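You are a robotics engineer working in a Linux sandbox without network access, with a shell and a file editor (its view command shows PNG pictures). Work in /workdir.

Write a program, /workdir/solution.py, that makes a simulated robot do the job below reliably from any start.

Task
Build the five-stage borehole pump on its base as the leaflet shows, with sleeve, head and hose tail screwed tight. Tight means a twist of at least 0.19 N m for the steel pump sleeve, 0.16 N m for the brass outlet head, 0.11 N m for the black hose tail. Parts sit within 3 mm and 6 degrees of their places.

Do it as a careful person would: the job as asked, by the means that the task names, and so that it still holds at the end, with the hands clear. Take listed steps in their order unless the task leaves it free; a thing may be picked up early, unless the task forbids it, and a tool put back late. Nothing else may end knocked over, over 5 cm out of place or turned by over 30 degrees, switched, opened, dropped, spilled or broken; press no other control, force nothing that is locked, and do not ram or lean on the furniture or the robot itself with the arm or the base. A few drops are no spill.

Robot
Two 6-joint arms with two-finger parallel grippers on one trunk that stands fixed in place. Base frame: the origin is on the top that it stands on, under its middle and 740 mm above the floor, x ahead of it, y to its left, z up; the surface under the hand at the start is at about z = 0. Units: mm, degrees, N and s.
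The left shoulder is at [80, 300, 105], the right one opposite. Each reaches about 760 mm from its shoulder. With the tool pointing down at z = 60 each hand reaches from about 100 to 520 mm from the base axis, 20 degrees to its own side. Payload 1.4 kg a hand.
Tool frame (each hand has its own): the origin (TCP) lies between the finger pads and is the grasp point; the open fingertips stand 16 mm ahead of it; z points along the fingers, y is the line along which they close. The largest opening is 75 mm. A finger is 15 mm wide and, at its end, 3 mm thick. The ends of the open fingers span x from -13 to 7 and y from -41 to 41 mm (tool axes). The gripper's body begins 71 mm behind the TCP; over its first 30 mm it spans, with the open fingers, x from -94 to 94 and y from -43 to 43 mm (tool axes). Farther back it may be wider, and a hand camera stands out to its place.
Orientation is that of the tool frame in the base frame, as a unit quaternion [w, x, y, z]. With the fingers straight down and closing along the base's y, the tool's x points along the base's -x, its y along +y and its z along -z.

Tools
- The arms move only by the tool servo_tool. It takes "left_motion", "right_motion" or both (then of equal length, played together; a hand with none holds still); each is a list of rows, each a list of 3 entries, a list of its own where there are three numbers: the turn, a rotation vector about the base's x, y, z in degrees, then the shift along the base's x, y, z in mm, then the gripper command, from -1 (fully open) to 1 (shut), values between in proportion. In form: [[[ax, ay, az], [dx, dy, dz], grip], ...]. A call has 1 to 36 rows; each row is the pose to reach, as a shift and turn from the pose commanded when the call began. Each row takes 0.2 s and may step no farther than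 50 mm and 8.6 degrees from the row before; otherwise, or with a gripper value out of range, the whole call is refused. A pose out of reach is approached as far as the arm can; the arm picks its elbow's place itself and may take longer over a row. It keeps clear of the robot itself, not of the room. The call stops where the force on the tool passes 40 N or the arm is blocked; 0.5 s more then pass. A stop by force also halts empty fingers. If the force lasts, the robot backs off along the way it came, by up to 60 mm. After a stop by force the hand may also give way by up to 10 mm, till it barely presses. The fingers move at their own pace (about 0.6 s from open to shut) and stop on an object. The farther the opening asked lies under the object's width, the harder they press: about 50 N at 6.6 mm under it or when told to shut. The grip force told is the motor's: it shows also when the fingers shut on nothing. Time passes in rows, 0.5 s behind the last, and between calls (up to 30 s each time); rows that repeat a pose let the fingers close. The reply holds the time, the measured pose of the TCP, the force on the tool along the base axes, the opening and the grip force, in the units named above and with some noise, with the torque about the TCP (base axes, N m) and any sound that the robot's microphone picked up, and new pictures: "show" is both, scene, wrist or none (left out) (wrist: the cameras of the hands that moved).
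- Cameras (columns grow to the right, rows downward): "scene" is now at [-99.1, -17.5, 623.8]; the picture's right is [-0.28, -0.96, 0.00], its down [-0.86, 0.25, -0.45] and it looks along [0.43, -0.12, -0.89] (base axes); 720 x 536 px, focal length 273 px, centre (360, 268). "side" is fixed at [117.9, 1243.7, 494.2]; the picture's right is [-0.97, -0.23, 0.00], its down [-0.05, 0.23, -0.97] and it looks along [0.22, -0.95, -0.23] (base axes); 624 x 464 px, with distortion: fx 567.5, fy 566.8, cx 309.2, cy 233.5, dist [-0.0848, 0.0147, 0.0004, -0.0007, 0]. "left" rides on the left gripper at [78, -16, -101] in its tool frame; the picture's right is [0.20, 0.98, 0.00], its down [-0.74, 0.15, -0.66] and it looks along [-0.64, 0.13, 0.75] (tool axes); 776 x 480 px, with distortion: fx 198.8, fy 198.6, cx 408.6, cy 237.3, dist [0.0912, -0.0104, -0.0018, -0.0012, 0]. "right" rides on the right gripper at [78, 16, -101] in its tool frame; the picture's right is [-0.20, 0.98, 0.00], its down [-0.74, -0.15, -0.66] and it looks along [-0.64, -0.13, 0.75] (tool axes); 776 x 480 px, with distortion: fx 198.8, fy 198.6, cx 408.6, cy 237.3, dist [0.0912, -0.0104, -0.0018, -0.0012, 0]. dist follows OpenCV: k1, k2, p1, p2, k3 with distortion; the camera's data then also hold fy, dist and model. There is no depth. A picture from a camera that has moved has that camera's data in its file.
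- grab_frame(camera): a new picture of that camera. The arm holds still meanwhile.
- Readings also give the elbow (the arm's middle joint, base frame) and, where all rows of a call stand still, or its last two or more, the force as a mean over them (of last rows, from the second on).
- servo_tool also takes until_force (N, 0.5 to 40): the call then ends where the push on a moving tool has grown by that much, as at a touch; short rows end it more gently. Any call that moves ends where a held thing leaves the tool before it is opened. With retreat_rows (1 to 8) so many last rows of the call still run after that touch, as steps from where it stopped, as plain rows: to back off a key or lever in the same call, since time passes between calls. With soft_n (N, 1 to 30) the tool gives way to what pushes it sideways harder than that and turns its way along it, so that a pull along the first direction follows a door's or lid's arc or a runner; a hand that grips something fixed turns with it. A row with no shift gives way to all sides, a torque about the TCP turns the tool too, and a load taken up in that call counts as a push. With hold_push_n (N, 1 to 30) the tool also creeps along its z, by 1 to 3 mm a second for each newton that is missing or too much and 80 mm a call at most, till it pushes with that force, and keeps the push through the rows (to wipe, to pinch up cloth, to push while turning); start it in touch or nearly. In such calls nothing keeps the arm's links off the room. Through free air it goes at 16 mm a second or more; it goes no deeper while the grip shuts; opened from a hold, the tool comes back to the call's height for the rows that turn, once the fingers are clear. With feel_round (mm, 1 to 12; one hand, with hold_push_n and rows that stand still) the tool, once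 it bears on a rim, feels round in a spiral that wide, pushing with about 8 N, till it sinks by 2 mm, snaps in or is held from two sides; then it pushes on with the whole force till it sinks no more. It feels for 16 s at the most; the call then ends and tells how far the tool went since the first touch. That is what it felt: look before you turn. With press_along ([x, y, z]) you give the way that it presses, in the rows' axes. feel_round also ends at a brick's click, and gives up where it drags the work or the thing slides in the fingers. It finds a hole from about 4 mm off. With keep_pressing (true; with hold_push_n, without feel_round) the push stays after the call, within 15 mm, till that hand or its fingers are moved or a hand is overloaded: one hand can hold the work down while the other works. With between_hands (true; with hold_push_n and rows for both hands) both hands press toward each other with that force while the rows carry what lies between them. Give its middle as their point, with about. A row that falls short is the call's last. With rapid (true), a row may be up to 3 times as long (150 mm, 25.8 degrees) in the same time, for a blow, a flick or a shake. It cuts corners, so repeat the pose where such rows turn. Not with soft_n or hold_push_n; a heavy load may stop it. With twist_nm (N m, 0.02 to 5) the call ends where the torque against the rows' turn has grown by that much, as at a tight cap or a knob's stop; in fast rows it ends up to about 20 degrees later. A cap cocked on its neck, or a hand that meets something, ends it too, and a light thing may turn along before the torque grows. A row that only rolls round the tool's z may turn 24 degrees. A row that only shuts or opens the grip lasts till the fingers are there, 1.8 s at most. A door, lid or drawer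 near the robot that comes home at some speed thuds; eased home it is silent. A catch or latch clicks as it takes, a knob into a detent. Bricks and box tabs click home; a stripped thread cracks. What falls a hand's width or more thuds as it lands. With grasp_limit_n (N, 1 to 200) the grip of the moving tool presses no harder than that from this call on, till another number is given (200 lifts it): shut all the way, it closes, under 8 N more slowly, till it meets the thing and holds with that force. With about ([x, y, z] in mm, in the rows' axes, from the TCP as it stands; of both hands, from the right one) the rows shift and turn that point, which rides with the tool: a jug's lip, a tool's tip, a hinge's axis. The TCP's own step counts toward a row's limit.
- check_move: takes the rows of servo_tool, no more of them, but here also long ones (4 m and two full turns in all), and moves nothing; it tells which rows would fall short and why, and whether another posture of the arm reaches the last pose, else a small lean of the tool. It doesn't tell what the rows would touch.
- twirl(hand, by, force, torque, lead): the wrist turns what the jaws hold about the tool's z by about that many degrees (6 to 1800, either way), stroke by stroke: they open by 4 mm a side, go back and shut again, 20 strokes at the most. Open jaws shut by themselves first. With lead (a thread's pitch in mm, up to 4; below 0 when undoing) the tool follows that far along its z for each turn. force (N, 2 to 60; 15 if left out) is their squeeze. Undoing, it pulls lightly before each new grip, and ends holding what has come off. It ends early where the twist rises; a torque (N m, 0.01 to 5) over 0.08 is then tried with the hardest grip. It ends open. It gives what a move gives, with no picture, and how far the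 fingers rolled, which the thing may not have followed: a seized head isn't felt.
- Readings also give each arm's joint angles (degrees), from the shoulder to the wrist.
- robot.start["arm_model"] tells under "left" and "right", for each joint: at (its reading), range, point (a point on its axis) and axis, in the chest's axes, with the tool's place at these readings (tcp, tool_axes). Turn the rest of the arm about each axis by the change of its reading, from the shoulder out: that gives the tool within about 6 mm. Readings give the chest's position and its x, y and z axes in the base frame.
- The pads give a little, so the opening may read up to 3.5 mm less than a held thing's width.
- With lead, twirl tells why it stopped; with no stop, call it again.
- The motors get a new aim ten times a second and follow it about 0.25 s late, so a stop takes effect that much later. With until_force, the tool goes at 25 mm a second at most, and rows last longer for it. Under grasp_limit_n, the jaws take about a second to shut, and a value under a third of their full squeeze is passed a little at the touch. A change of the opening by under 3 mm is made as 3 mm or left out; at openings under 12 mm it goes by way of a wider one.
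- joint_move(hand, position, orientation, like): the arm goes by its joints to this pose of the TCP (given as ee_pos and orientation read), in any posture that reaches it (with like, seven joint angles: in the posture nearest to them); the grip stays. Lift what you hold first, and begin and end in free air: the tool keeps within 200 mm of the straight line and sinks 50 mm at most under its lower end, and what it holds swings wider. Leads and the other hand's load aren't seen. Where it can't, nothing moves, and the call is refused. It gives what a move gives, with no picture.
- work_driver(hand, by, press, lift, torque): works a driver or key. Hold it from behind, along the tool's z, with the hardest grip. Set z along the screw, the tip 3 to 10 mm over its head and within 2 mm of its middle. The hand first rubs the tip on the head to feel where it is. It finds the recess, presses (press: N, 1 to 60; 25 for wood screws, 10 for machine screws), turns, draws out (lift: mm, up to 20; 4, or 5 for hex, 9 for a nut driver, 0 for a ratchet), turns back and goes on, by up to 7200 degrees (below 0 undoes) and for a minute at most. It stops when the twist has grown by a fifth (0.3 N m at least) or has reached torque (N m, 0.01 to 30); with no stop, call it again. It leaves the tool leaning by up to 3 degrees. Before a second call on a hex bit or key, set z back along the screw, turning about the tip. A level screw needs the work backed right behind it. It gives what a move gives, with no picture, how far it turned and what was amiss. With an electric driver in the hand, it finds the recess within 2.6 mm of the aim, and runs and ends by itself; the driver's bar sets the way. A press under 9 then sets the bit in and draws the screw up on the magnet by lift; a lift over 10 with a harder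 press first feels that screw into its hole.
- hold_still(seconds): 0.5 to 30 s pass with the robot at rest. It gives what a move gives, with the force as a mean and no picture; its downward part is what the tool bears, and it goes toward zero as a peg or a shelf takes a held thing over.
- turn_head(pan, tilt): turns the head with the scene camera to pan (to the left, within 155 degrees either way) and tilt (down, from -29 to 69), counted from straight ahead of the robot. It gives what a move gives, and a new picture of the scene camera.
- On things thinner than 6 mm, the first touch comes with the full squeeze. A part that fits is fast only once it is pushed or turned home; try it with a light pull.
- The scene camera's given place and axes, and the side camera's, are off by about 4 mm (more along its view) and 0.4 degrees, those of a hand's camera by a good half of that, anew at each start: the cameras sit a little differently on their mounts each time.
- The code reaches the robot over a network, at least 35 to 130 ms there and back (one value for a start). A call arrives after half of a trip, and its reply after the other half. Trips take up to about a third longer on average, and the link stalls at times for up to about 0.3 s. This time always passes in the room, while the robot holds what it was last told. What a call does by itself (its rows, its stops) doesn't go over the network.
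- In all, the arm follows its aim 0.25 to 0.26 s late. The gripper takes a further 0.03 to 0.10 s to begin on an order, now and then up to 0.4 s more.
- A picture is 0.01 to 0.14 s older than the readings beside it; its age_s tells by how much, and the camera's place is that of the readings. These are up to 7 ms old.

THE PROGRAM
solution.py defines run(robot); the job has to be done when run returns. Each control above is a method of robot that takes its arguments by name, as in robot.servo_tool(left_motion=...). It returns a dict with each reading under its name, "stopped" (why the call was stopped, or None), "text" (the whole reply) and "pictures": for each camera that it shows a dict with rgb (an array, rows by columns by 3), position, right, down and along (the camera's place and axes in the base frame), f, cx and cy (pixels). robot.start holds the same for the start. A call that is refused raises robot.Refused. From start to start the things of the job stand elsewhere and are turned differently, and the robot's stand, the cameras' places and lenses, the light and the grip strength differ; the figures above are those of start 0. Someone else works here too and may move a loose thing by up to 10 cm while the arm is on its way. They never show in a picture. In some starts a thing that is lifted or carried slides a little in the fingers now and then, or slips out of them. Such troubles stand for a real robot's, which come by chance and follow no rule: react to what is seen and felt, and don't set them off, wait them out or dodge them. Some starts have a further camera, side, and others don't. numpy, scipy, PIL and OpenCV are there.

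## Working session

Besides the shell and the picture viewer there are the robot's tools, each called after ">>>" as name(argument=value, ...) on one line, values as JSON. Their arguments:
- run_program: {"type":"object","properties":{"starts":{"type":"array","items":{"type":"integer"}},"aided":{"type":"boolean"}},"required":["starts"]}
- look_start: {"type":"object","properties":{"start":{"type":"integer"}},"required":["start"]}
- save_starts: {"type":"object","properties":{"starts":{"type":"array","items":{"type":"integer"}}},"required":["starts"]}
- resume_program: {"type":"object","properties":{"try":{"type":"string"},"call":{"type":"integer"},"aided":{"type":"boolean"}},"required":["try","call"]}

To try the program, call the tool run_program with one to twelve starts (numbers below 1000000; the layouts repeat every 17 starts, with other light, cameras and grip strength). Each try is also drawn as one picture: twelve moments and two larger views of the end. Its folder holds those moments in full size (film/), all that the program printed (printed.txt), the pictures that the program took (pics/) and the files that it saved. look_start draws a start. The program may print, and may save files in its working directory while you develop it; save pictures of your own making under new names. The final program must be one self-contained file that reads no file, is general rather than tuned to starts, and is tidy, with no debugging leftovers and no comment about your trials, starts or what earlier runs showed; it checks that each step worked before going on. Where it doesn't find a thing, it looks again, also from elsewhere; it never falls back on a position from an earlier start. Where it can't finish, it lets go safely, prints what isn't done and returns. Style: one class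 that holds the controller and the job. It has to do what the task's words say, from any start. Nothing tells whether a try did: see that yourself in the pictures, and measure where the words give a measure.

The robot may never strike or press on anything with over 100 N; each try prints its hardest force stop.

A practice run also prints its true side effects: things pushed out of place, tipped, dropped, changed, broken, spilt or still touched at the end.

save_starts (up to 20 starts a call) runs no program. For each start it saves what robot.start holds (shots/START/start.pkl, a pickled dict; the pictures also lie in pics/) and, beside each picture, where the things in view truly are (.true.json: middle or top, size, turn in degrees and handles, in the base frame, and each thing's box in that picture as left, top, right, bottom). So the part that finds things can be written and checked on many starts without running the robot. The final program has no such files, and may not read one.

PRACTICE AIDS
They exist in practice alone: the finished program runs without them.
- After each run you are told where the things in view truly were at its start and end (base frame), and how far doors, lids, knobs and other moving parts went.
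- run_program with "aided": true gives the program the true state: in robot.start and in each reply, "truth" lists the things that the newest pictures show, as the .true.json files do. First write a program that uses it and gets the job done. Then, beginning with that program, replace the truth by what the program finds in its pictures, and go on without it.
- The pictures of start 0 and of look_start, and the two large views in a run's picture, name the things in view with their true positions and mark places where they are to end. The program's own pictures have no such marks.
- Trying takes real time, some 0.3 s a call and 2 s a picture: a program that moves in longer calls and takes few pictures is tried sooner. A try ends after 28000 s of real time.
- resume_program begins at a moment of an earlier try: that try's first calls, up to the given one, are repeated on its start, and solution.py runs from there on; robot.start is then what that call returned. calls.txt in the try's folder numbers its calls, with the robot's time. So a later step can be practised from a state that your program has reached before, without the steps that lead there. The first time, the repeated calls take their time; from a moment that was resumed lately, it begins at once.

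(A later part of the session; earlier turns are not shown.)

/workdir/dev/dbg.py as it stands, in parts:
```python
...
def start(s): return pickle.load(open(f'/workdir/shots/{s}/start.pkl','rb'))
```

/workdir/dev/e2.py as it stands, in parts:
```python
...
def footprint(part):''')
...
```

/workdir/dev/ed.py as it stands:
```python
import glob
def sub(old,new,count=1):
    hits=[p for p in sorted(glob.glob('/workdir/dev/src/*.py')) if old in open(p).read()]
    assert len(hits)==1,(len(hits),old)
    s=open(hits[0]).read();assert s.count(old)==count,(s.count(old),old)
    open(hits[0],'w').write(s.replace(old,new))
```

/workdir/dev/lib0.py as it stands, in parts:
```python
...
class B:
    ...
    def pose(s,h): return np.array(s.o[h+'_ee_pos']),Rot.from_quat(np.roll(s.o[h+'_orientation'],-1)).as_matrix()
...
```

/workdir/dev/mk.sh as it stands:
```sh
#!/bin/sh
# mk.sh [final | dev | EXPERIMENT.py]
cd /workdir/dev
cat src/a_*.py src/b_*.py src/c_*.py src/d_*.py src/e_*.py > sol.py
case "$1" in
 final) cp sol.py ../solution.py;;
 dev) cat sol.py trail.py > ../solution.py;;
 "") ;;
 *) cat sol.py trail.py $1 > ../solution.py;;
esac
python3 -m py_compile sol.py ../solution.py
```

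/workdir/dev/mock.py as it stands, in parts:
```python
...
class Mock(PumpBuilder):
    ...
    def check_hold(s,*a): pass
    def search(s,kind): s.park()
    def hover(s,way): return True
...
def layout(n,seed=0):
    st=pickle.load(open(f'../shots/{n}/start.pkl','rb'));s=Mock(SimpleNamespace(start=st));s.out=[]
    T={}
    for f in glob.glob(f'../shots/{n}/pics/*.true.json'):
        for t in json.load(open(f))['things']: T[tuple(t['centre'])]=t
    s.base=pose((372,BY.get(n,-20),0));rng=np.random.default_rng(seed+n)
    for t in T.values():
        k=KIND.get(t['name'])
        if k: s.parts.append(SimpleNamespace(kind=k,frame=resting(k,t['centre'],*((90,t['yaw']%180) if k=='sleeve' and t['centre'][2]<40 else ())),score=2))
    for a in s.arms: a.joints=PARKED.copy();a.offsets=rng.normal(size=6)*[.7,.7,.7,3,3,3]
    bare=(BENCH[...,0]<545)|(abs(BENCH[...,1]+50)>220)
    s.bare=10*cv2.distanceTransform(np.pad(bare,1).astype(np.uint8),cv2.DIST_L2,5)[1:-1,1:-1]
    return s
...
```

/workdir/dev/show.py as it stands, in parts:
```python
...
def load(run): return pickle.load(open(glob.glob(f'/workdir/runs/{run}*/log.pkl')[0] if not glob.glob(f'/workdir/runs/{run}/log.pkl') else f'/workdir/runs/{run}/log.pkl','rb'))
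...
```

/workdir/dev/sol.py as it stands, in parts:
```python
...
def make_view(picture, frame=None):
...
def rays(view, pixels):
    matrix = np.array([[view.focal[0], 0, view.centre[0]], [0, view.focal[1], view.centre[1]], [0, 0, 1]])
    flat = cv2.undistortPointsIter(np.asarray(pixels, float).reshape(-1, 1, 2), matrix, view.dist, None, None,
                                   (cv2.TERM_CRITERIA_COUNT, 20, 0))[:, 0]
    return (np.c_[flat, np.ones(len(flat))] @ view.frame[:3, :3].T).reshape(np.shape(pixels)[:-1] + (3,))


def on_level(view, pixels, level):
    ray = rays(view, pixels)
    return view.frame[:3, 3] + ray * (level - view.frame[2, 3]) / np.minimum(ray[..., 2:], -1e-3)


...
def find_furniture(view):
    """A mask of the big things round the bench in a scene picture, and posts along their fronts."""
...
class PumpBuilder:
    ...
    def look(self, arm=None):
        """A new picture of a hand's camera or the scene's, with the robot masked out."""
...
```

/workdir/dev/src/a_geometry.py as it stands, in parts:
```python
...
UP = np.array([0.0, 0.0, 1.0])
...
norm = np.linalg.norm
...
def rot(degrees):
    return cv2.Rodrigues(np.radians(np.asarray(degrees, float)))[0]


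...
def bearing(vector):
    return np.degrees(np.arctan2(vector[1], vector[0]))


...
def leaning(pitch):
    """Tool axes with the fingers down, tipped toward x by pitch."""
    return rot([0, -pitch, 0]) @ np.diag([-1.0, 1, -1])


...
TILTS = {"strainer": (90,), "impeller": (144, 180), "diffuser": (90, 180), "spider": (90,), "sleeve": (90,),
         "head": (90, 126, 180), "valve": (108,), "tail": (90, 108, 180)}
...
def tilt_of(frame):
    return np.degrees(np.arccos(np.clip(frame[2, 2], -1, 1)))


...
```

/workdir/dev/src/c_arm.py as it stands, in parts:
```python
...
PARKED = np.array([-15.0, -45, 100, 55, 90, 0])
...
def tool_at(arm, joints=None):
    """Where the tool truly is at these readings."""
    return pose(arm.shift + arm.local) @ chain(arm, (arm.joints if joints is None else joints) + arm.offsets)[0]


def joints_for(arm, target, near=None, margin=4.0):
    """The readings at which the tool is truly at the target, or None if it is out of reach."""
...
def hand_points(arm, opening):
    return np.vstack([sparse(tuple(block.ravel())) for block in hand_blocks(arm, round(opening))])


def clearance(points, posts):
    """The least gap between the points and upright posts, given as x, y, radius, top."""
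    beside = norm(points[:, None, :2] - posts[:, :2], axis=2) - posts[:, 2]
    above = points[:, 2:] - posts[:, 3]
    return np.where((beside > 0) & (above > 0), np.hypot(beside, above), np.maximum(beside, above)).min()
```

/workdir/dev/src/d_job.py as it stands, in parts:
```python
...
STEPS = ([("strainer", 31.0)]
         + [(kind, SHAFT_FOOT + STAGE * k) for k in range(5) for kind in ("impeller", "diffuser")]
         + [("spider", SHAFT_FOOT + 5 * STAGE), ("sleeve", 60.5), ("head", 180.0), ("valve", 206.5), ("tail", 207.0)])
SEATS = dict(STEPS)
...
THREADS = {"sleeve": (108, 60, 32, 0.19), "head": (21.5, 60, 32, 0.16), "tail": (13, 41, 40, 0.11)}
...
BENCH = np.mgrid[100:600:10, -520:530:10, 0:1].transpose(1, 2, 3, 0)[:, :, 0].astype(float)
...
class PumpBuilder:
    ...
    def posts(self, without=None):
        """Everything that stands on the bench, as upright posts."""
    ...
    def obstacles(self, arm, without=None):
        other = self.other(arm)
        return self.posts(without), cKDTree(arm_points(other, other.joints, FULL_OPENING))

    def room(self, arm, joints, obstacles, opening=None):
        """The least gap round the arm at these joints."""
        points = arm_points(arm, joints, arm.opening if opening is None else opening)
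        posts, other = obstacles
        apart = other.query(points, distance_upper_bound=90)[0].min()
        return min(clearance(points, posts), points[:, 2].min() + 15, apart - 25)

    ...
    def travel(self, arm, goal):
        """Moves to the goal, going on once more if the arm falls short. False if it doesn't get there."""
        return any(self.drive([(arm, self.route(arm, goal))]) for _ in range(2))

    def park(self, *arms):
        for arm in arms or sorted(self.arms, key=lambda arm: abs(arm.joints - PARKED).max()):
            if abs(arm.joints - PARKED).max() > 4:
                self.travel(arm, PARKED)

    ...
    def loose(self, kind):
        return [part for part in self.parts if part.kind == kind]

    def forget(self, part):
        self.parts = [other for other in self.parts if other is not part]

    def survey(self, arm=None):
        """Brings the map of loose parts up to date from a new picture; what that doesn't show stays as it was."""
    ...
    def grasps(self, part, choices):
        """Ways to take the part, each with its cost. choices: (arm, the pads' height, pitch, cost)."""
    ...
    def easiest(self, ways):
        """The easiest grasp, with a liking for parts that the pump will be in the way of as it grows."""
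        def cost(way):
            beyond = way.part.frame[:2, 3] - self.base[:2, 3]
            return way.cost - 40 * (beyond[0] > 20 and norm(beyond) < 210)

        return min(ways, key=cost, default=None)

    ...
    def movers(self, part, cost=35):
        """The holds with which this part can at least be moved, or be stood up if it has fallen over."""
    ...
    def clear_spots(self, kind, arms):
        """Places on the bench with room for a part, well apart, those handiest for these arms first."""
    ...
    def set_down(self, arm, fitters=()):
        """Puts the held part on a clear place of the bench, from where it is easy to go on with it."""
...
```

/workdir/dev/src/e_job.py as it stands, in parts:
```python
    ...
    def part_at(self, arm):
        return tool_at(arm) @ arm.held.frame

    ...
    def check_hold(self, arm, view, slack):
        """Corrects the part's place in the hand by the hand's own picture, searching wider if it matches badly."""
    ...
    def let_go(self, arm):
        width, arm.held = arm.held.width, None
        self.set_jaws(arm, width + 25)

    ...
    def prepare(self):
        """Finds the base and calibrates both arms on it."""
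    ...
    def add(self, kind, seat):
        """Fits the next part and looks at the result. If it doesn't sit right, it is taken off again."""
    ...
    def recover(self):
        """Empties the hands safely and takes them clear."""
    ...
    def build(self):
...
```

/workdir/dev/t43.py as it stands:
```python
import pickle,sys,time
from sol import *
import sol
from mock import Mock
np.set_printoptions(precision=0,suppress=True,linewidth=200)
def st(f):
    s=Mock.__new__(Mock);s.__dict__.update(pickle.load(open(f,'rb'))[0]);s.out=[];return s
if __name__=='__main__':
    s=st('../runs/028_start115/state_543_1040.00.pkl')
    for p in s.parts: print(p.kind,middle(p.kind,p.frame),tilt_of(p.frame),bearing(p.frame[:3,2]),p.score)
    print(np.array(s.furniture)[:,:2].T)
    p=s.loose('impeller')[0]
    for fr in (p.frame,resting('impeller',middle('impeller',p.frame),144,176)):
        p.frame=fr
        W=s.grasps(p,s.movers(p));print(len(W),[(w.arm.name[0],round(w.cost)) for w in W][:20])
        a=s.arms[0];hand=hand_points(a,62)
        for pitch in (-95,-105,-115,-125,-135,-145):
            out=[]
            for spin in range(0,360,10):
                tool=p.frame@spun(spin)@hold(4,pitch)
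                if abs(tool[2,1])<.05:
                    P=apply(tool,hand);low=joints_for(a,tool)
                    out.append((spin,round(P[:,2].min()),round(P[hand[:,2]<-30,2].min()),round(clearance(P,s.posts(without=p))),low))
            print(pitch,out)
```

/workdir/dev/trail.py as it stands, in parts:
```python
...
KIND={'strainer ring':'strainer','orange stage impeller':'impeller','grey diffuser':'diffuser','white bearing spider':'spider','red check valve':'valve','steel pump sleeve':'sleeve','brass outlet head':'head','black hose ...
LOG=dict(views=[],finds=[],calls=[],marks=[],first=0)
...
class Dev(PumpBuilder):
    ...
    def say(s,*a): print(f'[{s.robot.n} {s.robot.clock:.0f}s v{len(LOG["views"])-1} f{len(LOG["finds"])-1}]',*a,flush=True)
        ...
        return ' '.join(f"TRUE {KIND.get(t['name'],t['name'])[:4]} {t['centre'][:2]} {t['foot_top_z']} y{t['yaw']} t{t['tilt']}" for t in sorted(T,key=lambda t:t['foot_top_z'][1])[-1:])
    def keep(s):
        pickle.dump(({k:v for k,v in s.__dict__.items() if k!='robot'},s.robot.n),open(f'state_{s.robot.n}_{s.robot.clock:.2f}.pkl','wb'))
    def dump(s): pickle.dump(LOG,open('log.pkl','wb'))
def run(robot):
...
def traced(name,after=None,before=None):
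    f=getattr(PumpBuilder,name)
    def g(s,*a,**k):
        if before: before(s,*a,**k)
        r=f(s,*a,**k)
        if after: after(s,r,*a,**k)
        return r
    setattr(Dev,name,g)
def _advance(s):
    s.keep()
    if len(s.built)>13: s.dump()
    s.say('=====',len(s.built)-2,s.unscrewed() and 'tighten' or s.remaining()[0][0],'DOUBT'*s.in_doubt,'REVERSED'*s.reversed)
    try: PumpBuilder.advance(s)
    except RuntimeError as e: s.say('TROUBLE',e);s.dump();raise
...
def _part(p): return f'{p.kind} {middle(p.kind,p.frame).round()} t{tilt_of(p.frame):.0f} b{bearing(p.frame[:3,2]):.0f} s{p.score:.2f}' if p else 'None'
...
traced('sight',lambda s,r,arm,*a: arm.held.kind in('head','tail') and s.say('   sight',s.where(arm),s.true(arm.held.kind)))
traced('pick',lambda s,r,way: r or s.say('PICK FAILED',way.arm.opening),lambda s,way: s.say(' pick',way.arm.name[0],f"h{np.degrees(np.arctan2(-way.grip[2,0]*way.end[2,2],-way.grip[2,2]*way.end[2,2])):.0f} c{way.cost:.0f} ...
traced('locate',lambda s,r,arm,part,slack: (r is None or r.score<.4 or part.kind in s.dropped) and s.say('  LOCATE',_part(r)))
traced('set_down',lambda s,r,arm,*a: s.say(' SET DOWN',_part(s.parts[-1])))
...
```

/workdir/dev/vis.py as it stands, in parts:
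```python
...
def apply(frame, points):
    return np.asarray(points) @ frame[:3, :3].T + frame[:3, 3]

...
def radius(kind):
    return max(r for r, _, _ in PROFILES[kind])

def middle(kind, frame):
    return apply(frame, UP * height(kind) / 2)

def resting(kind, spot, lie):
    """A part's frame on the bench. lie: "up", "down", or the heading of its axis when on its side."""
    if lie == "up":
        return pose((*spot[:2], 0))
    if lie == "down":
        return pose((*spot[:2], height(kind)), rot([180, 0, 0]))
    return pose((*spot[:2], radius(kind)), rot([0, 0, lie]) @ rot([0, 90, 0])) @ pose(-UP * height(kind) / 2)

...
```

```bash
cd /workdir/dev; cat > e3.py <<'E'
from ed import sub
sub('''            spot = middle(kind, wanted[0].frame)
            for part in sorted(self.parts, key=lambda part: norm(middle(part.kind, part.frame) - spot))[1:]:
                if way is None and norm(middle(part.kind, part.frame) - spot) < 200:
                    way = self.easiest(self.grasps(part, self.movers(part)))
            if way is None:
                self.forget(wanted[0])
                self.misses.append((kind, spot * [1, 1, 0]))
''','''            way = way or self.make_room(wanted[0])
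            if way is None:
                self.forget(wanted[0])
                self.misses.append((kind, middle(kind, wanted[0].frame) * [1, 1, 0]))
''')
sub('''    def fetch(self, kind, seat):''','''    def make_room(self, part):
        """A grasp of a loose part that keeps the hand from this one, or None. The bench round it is kept free."""
        others, self.parts = [other for other in self.parts if other is not part], [part]
        ways = self.grasps(part, self.movers(part))
        self.parts += others
        self.bare[norm(BENCH - part.frame[:3, 3], axis=2) < 170] = 0
        for way in sorted(ways, key=lambda way: way.cost)[:12]:
            hand = apply(part.frame @ way.grip, hand_points(way.arm, way.opening))
            for other in (other for other in others if clearance(hand, np.array(footprint(other))) < 3):
                if moves := self.grasps(other, self.movers(other)):
                    return self.easiest(moves)
        return None

    def fetch(self, kind, seat):''')
sub('''high=high, rise=rise, cost=cost + strain))''','''high=high, rise=rise, cost=cost + strain, stuck=False))''')
sub('''                self.failures.pop()
                return True
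''','''                self.failures.pop()
                return True
            way.stuck = True
''')
sub('''        missed = len(self.misses)
''','')
sub('''if way and len(self.misses) == missed and kind in THREADS''','''if way and way.stuck and kind in THREADS''')
E
python3 e3.py; ./mk.sh dev
python3 - <<'E'
s=open('mock.py').read()
s=s.replace("""    for a in s.arms: a.joints=PARKED""","""    s.robot.grab_frame=lambda camera: st;s.robot.Refused=KeyError
    s.furniture=[(x,y,25,260) for x,y in [(s.base[0,3]+185,s.base[1,3]+d) for d in range(-200,240,14)]+[(805,y) for y in range(-730,730,16)]]
    for a in s.arms: a.joints=PARKED""")
s=s.replace("""    s.bare=10*""","""    bare=(BENCH[...,0]<520)|(abs(BENCH[...,1]-s.base[1,3]-20)>220)
    s.bare0=s.bare=10*""")
s=s.replace("def search(s,kind): s.park()","def search(s,kind): s.park();s.bare=s.bare0.copy()")
open('mock.py','w').write(s)
E
python3 - <<'E'
import pickle,glob,numpy as np
from t43 import *
for r in ('102','103','104','106','107','112','115','117','118','8'):
    f=sorted(glob.glob(f'../runs/028_start{r}/state_32_*.pkl')+glob.glob(f'../runs/028_start{r}/state_3[0-9]_*.pkl'))[0]
    s=st(f);F=np.array(s.furniture);F=F[F[:,0]<660]
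    print(r,s.base[:2,3],len(F),np.percentile(F[:,0],[0,50,100]),F[:,1].min().round(),F[:,1].max().round())
E
(OMP_NUM_THREADS=1 timeout 550 python3 mock.py 1 5 7 2 8 > m1.txt &  OMP_NUM_THREADS=1 timeout 550 python3 mock.py 1 15 16 4 0 > m2.txt; wait); cat m1.txt m2.txt
```

```text
102 [375. -23.] 27 [570. 585. 596.] -257.0 159.0
103 [368. -19.] 23 [585. 589. 598.] -136.0 291.0
104 [370. -26.] 22 [600. 601. 628.] -160.0 253.0
106 [ 371. -121.] 38 [371. 585. 615.] -317.0 542.0
107 [374. -23.] 22 [565. 570. 602.] -220.0 195.0
112 [372.  80.] 35 [462. 601. 612.] -668.0 330.0
115 [364. -22.] 36 [285. 554. 580.] -684.0 198.0
117 [ 372. -215.] 45 [401. 612. 616.] -515.0 551.0
118 [ 370. -112.] 31 [364. 584. 650.] -465.0 538.0
8 [373. -23.] 24 [608. 612. 612.] -249.0 161.0
5 91 dif:r36/38 imp:r40/35 spi:l40/55 sle:l70/92 Sr50 |FLIP hea:l44/23 hea:r44/47 >[ 420. -360.]t0(2s) undo r50 >[340. 170.]t90(1s) sle:l80/33 | hea:r44/20 Sr50 val:r40/26 tai:l44/23 Sr50
7 107 imp:l40/49 spi:r48/45 sle:l135/115 >[400. 170.]t90(25s) sle:l60/32 Sr50 |FLIP hea:r44/31 hea:r44/46 >[400. 170.]t0(2s) undo r50 >[ 320. -210.]t90(17s) sle:r80/36 | hea:l44/21 Sr50 val:r40/20 tai:r44/20 Sr50
2 88 sle:l110/98 >[410. 400.]t90(21s) sle:l90/39 Sr50 |FLIP hea:r44/51 hea:r44/46 >[ 410. -400.]t0(2s) undo r50 >[370. 190.]t90(3s) sle:l90/39 | hea:r44/20 Sr50 val:r40/43 tai:r44/22 Sr50
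8 76 imp:l40/37 sle:r60/59 Sr50 |FLIP hea:r44/49 hea:r44/47 >[410. 200.]t0(2s) undo r50 >[ 410. -400.]t90(12s) sle:r80/41 | hea:l44/21 Sr50 ERROR it is nowhere to be seen
15 62 imp:r40/48 imp:l45/85 >[190.  40.]t0(2s) dif:r42/54 sle:l90/83 Sr50 |FLIP hea:r44/17 hea:r44/42 >[280. -10.]t0(2s) undo r50 >[360. 160.]t90(6s) sle:l80/39 | hea:r44/17 Sr50 val:r40/17 tai:r44/31 Sr50
16 67 str:l44/35 imp:r40/43 dif:l42/36 sle:r100/90 Sr50 |FLIP hea:r44/19 hea:r44/44 >[350.  80.]t0(2s) undo r50 >[ 410. -400.]t90(13s) sle:r90/44 | hea:r44/22 Sr50 ERROR it is nowhere to be seen
4 48 dif:r42/51 imp:l40/45 sle:r60/25 Sr50 |FLIP hea:r44/19 hea:r44/43 >[ 420. -360.]t0(1s) undo r50 >[350.  80.]t90(4s) sle:l90/42 | hea:r44/18 Sr50 val:r40/30 tai:r44/21 Sr50
0 71 imp:l40/35 sle:l70/38 Sr50 |FLIP hea:l44/37 hea:r44/46 >[ 400. -430.]t0(2s) undo r50 >[370. 190.]t90(3s) sle:l90/39 | hea:r44/20 Sr50 val:r40/24 tai:l44/32 Sr50
```

```bash
cd /workdir/dev; cat > t45.py <<'E'
import pickle
from sol import *
np.set_printoptions(precision=0,suppress=True,linewidth=200)
st=pickle.load(open('../shots/0/start.pkl','rb'))
a,b=make_view(st['pictures']['scene']),make_view(st['pictures']['side'])
for pa,pb in (((189,68),(168,216)),((360,37),(227,184))):
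    r1,r2=rays(a,np.array(pa,float)),rays(b,np.array(pb,float))
    t=np.linalg.lstsq(np.c_[r1,-r2],b.frame[:3,3]-a.frame[:3,3],rcond=None)[0]
    print(a.frame[:3,3]+t[0]*r1,b.frame[:3,3]+t[1]*r2)
print(on_level(a,np.array([[240.,194],[376,152]]),0))
for n in range(17):
    st=pickle.load(open(f'../shots/{n}/start.pkl','rb'))
    s=PumpBuilder(SimpleNamespace(start=st,grab_frame=lambda camera:st,Refused=KeyError))
    v=s.look();F=np.array(find_furniture(v)[1]);F=F[(F[:,0]<680)&(abs(F[:,1])<400)]
    print(n,len(F),np.percentile(F[:,0],[0,50,100]),F[:,1].min().round(),F[:,1].max().round())
E
OMP_NUM_THREADS=1 python3 t45.py
```

```text
[682. 171. 267.] [674. 171. 250.]
[ 708. -249.  267.] [ 703. -250.  256.]
[[ 537.  170.    0.]
 [ 595. -271.    0.]]
0 24 [573. 587. 654.] -249.0 181.0
1 26 [600. 606. 618.] -130.0 270.0
2 29 [591. 593. 622.] -139.0 281.0
3 24 [605. 611. 640.] -224.0 193.0
4 24 [586. 595. 659.] -263.0 112.0
5 28 [503. 580. 607.] -224.0 210.0
6 22 [603. 606. 608.] -279.0 134.0
7 28 [586. 601. 629.] -233.0 198.0
8 26 [609. 612. 649.] -269.0 156.0
9 26 [601. 615. 643.] -220.0 199.0
10 21 [613. 619. 655.] -90.0 269.0
11 27 [608. 610. 618.] -267.0 145.0
12 24 [614. 618. 652.] -192.0 232.0
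13 30 [571. 581. 629.] -207.0 225.0
14 21 [600. 606. 616.] -266.0 142.0
15 8 [619. 642. 669.] -222.0 -113.0
16 16 [604. 607. 637.] -252.0 -33.0
```

```bash
cd /workdir/dev; python3 - <<'E'
s=open('mock.py').read()
a=s.index("    s.furniture=[(x,y");b=s.index("    for a in s.arms: a.joints=PARKED")
s=s[:a]+"""    F=np.array(find_furniture(PumpBuilder.look(s))[1]);F=F[(F[:,0]<640)&(F[:,0]>540)&(abs(F[:,1])<400)];x0=np.percentile(F[:,0],30)
    s.furniture=[(x,y,25,260) for x,y in [(x0,s.base[1,3]+d) for d in range(-210,220,14)]+[(805,y) for y in range(-730,730,16)]]
"""+s[b:]
s=s.replace("(BENCH[...,0]<520)","(BENCH[...,0]<x0-30)")
open('mock.py','w').write(s)
E
cat > t46.py <<'E'
from mock import *
kind=sys.argv[1];s=layout(int(sys.argv[2]));x0=s.furniture[0][0]-30;print('board',x0)
k=[n for n,_ in STEPS][::-1].index(kind);s.built+=STEPS[:len(STEPS)-1-k]
for x in range(400,int(x0-radius(kind))+1,25):
    row=''
    for dy in range(0,161,20):
        p=SimpleNamespace(kind=kind,frame=resting(kind,(x,s.base[1,3]+dy)),score=2);s.parts=[p]
        if max(x-372,dy)<57+radius(kind): row+='    ';continue
        w=s.easiest(s.grasps(p,s.movers(p,0)));row+=f'{w.cost:4.0f}' if w else '   X'
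    print(kind,x,row,flush=True)
E
export OMP_NUM_THREADS=1; (for k in valve diffuser impeller; do python3 t46.py $k 0; done > m1.txt & for k in head tail; do python3 t46.py $k 0; done > m2.txt; wait); cat m1.txt m2.txt
```

```text
board 552.7750634011288
valve 400                   31  16  10  10  10
valve 425                   25  13  11  11  11
valve 450    X  55  51  38  16  11  11  11  11
valve 475   57  50  34  16  12  12  12  12  11
valve 500   66   X  50  33  15  14  13  12  12
valve 525    X   X  60  55  51  21  21  20  19
board 552.7750634011288
diffuser 400                       18  10  10  10
diffuser 425                       19  11  11  11
diffuser 450                       16  11  11  11
diffuser 475   50  36  26  17  12  12  12  12  11
diffuser 500   53  44  41  22  15  14  13  12  12
diffuser 525    X  61  54  45  26  26  21  20  19
board 552.7750634011288
impeller 400                   40  13  10  10  10
impeller 425                   29  11  11  11  11
impeller 450    X  45  35  21  18  11  11  11  11
impeller 475   45  36  26  16  12  12  12  12  11
impeller 500   53  43  41  22  15  14  13  12  12
impeller 525    X  61  44  34  26  21  21  20  19
board 552.7750634011288
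head 400                       18  10  10  10
head 425                       20  11  11  11
head 450                       16  11  11  11
head 475   52  46  38  17  12  12  12  12  11
head 500   66   X  50  33  15  14  13  12  12
board 552.7750634011288
tail 400                   20  16  10  10  10
tail 425                   21  13  11  11  11
tail 450   53  55  52  31  16  11  11  11  11
tail 475   59  51  34  16  12  12  12  12  11
tail 500   53   X  50  28  15  14  13  12  12
tail 525    X   X  60  55  31  21  21  20  19
```

```bash
cd /workdir/dev; cat > e4.py <<'E'
from ed import sub
sub('''    """A mask of the big things round the bench in a scene picture, and posts along their fronts."""''','''    """A mask of the big things round the bench in a scene picture, and posts along their fronts.

    The posts are stepped, as the one such thing within reach is the leaflet's stand, which leans back.
    """''')
sub('''    return big, [(x + 30, y, 25, 260) for x, y, _ in fronts if 250 < x < 850 and abs(y) < 750]''','''    return big, [(x + back, y, 25, top) for x, y, _ in fronts if 250 < x < 850 and abs(y) < 750
                 for back, top in ((30, 50), (45, 260))]''')
E
python3 e4.py; ./mk.sh dev
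python3 - <<'E'
s=open('mock.py').read()
s=s.replace("s.furniture=[(x,y,25,260) for x,y in [","s.furniture=[(x+b,y,25,t) for b,t in((0,50),(15,260)) for x,y in [")
open('mock.py','w').write(s)
E
cat > t47.py <<'E'
from mock import *
rng=np.random.default_rng(int(sys.argv[1]))
for kind in sys.argv[3:]:
  for tilt in TILTS[kind]:
    for rep in range(int(sys.argv[2])):
        n=int(rng.integers(17));s=layout(n);k=[a for a,_ in STEPS].index(kind);s.built+=STEPS[:k]
        for a,_ in STEPS[:k]: s.forget(s.loose(a)[0])
        for p in s.loose(kind): s.forget(p)
        while 1:
            spot=np.array([rng.uniform(150,520),rng.uniform(-400,400),0])
            if clearance(spot[None],s.posts())>radius(kind)+8: break
        b=rng.uniform(-180,180);s.parts.append(SimpleNamespace(kind=kind,frame=resting(kind,spot,tilt,b),score=3));t=time.time()
        try: s.fetch(kind,STEPS[k][1])
        except RuntimeError as e: s.out.append('ERROR '+str(e))
        print(kind,tilt,n,spot[:2],round(b),f'{time.time()-t:.0f}s',*s.out,flush=True)
E
export OMP_NUM_THREADS=1; (timeout 560 python3 t47.py 1 3 impeller valve strainer > m1.txt & timeout 560 python3 t47.py 2 3 diffuser head tail > m2.txt; wait); cat m1.txt m2.txt
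```

```text
impeller 144 8 [ 502. -285.] 162 86s imp:r-106/124 >[ 360. -460.]t144(74s) imp:r-94/110 >[ 360. -460.]t0(4s) imp:r40/19
impeller 144 8 [265. -61.] 118 98s imp:l-106/132 >[410. 400.]t144(83s) imp:l-94/104 >[410. 400.]t0(4s) imp:l40/21
impeller 144 4 [ 353. -378.] 91 72s imp:r-106/128 >[310. 100.]t144(62s) imp:l-94/107 >[420. 360.]t0(2s) imp:l40/23
impeller 180 6 [ 442. -157.] -17 108s imp:r-136/163 >[ 420. -390.]t144(87s) imp:r-94/104 >[350.  80.]t0(4s) imp:r40/22
impeller 180 16 [ 299. -237.] -86 91s imp:r-130/136 >[350.  80.]t144(65s) imp:l-94/110 >[420. 360.]t0(2s) imp:l40/23
impeller 180 2 [330. 385.] 166 93s imp:l-130/138 >[400. 430.]t144(68s) imp:l-94/104 >[400. 430.]t0(2s) imp:l40/21
valve 108 1 [ 350. -178.] -122 7s val:r-64/81 >[400. 170.]t0(3s) val:l40/21
diffuser 90 14 [260. 251.] -147 11s dif:l-40/60 >[400. 170.]t0(5s) dif:l42/23
diffuser 90 4 [ 220. -356.] -81 7s dif:r64/77 >[ 390. -440.]t0(2s) dif:r42/18
diffuser 90 3 [306. 107.] 168 19s dif:l-40/55 >[220.   0.]t0(11s) dif:r42/20
diffuser 180 11 [ 219. -123.] 4 29s dif:r-136/151 >[ 400. -430.]t90(7s) dif:r52/83 >[ 400. -430.]t0(3s) dif:r42/20
diffuser 180 11 [ 437. -145.] 153 29s dif:r-136/147 >[ 400. -430.]t90(8s) dif:r52/83 >[ 400. -430.]t0(3s) dif:r42/20
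diffuser 180 15 [324. 155.] -141 103s dif:l-136/145 >[ 190. -100.]t90(16s) dif:r-64/74 >[220. -40.]t0(66s) dif:r42/16
head 90 8 [225. 308.] 65 10s hea:l52/72 >[410. 400.]t0(3s) hea:l44/21
head 90 1 [464. 116.] -34 41s hea:l100/113 >[ 400. -170.]t0(33s) hea:r44/21
head 90 10 [370. 290.] -22 13s hea:l82/92 >[350. -80.]t0(5s) hea:l44/22
head 126 8 [480.  91.] 119 37s hea:l-76/95 >[410. 400.]t0(29s) hea:l44/21
head 126 7 [ 406. -129.] 8 35s hea:r124/145 >[400. 170.]t90(13s) hea:l58/88 >[400. 170.]t0(5s) hea:l44/21
head 126 8 [ 230. -319.] -166 20s hea:r-106/136 >[ 410. -400.]t90(5s) hea:r52/81 >[ 410. -400.]t0(3s) hea:r44/20
head 180 8 [319. 318.] 121 32s hea:l-130/137 >[410. 400.]t90(5s) hea:l58/86 >[410. 400.]t0(3s) hea:l44/21
head 180 11 [292. 379.] 33 39s hea:l-130/138 >[400. 170.]t90(7s) hea:l76/93 >[400. 170.]t0(5s) hea:l44/20
head 180 1 [ 301. -243.] -118 36s hea:r-130/136 >[ 400. -430.]t90(5s) hea:r70/88 >[ 400. -430.]t0(4s) hea:r44/20
tail 90 13 [217.  83.] -139 12s tai:r-40/57 >[ 420. -240.]t0(3s) tai:r44/20
tail 90 1 [ 458. -320.] -18 7s tai:r88/99 >[ 400. -430.]t0(2s) tai:r44/20
tail 90 0 [331.  96.] 1 6s tai:l76/90 >[ 400. -170.]t0(2s) tai:r44/20
tail 108 7 [ 507. -219.] 68 17s tai:r-112/135 >[ 400. -430.]t90(4s) tai:r58/87 >[ 400. -430.]t0(3s) tai:r44/20
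tail 108 15 [ 355. -366.] -73 7s tai:r70/89 >[ 400. -430.]t0(2s) tai:r44/18
tail 108 8 [ 440. -390.] -73 7s tai:r82/111 >[410. 200.]t0(2s) tai:l44/21
tail 180 15 [154. 262.] -140 22s tai:r-124/150 >[ 400. -430.]t90(4s) tai:r52/74 >[ 400. -430.]t0(2s) tai:r44/18
```

```bash
cd /workdir/dev; python3 - <<'E'
s=open('trail.py').read()
s=s.replace("'REVERSED'*s.reversed","'REVERSED'*bool(s.reversed)")
s=s.replace("""traced('pick',lambda s,r,way: r or s.say('PICK FAILED',way.arm.opening)""","""traced('pick',lambda s,r,way: r or s.say('PICK FAILED',way.arm.opening,'stuck'*way.stuck)""")
s=s.replace("(r is None or r.score<.4 or part.kind in s.dropped) and s.say('  LOCATE',_part(r))","(r is None or r.score<.5 or part.kind in s.dropped and slack>5) and s.say('  LOCATE',_part(r),s.truly(part.kind,middle(part.kind,part.frame)))")
s=s.replace("    def keep(s):","""    def truly(s,kind,spot):
        T=[t for t in s.robot.truth or [] if KIND.get(t['name'])==kind]
        t=min(T,key=lambda t:norm(np.array(t['centre'][:2])-spot[:2]),default=None)
        return t and f"TRUE {t['centre']} y{t['yaw']} t{t['tilt']}"
    def keep(s):""")
s+="traced('make_room',lambda s,r,part: s.say(' MAKE ROOM for',_part(part),'by',_part(r and r.part)))\n"
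s=s.replace("    if len(s.built)>13: s.dump()\n","")
s=s.replace("def dump(s): pickle.dump(LOG,open('log.pkl','wb'))","def dump(s): pickle.dump(LOG,open('log.pkl','wb'))")
open('trail.py','w').write(s)
E
cat > x20.py <<'E'

def experiment(d):
    no=int(os.getcwd().split('start')[-1].split('_')[0])
    if not 200<=no<300: return d.build()
    rng=np.random.default_rng(no);d.prepare()
    kinds=['impeller','diffuser','head','tail','valve','strainer','spider']
    for kind in [kinds[(k+2*no)%7] for k in range(7)]:
        d.keep();d.say('=====',kind)
        try:
            d.__dict__.pop('loose',None)
            arm=d.fetch(kind,SEATS[kind]);others=[middle(kind,p.frame) for p in d.loose(kind)];obstacles=d.obstacles(arm);goal=None
            for spot in islice(d.clear_spots(kind,d.arms),60):
                for _ in range(12):
                    axes=rot(UP*(bearing(spot-arm.points[0])+rng.uniform(-20,20)))@leaning(rng.uniform(75,100))@rot(UP*rng.choice([-1,1])*rng.uniform(90,112))
                    j=joints_for(arm,pose(spot+UP*95,axes),np.array([-bearing(spot-arm.points[0]),10,140,-40,90,0]))
                    if j is not None and d.room(arm,j,obstacles)>15: goal=j;break
                if goal is not None: break
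            if goal is None: d.say('no place to drop');d.set_down(arm);continue
            d.travel(arm,goal);d.say(' DROP at',spot,tilt_of(d.part_at(arm)));d.let_go(arm);d.dropped.add(kind);d.park()
            d.loose=lambda k:[p for p in d.parts if p.kind==k and (k!=kind or all(norm(middle(k,p.frame)-o)>25 for o in others))]
            d.survey();d.say(' lies',d.truly(kind,spot),[_part(p) for p in d.loose(kind)])
            arm=d.fetch(kind,SEATS[kind]);d.check_hold(arm,d.look(arm),2.5);d.say(' GOT',d.truly(kind,tool_at(arm)[:3,3]),d.part_at(arm)[:3,3],tilt_of(d.part_at(arm)))
            d.set_down(arm)
        except RuntimeError as e:
            d.say('TROUBLE',e);d.recover()
        d.__dict__.pop('loose',None);d.misses=[];d.failures=[]
E
./mk.sh x20.py
```

```text
(no output)
```

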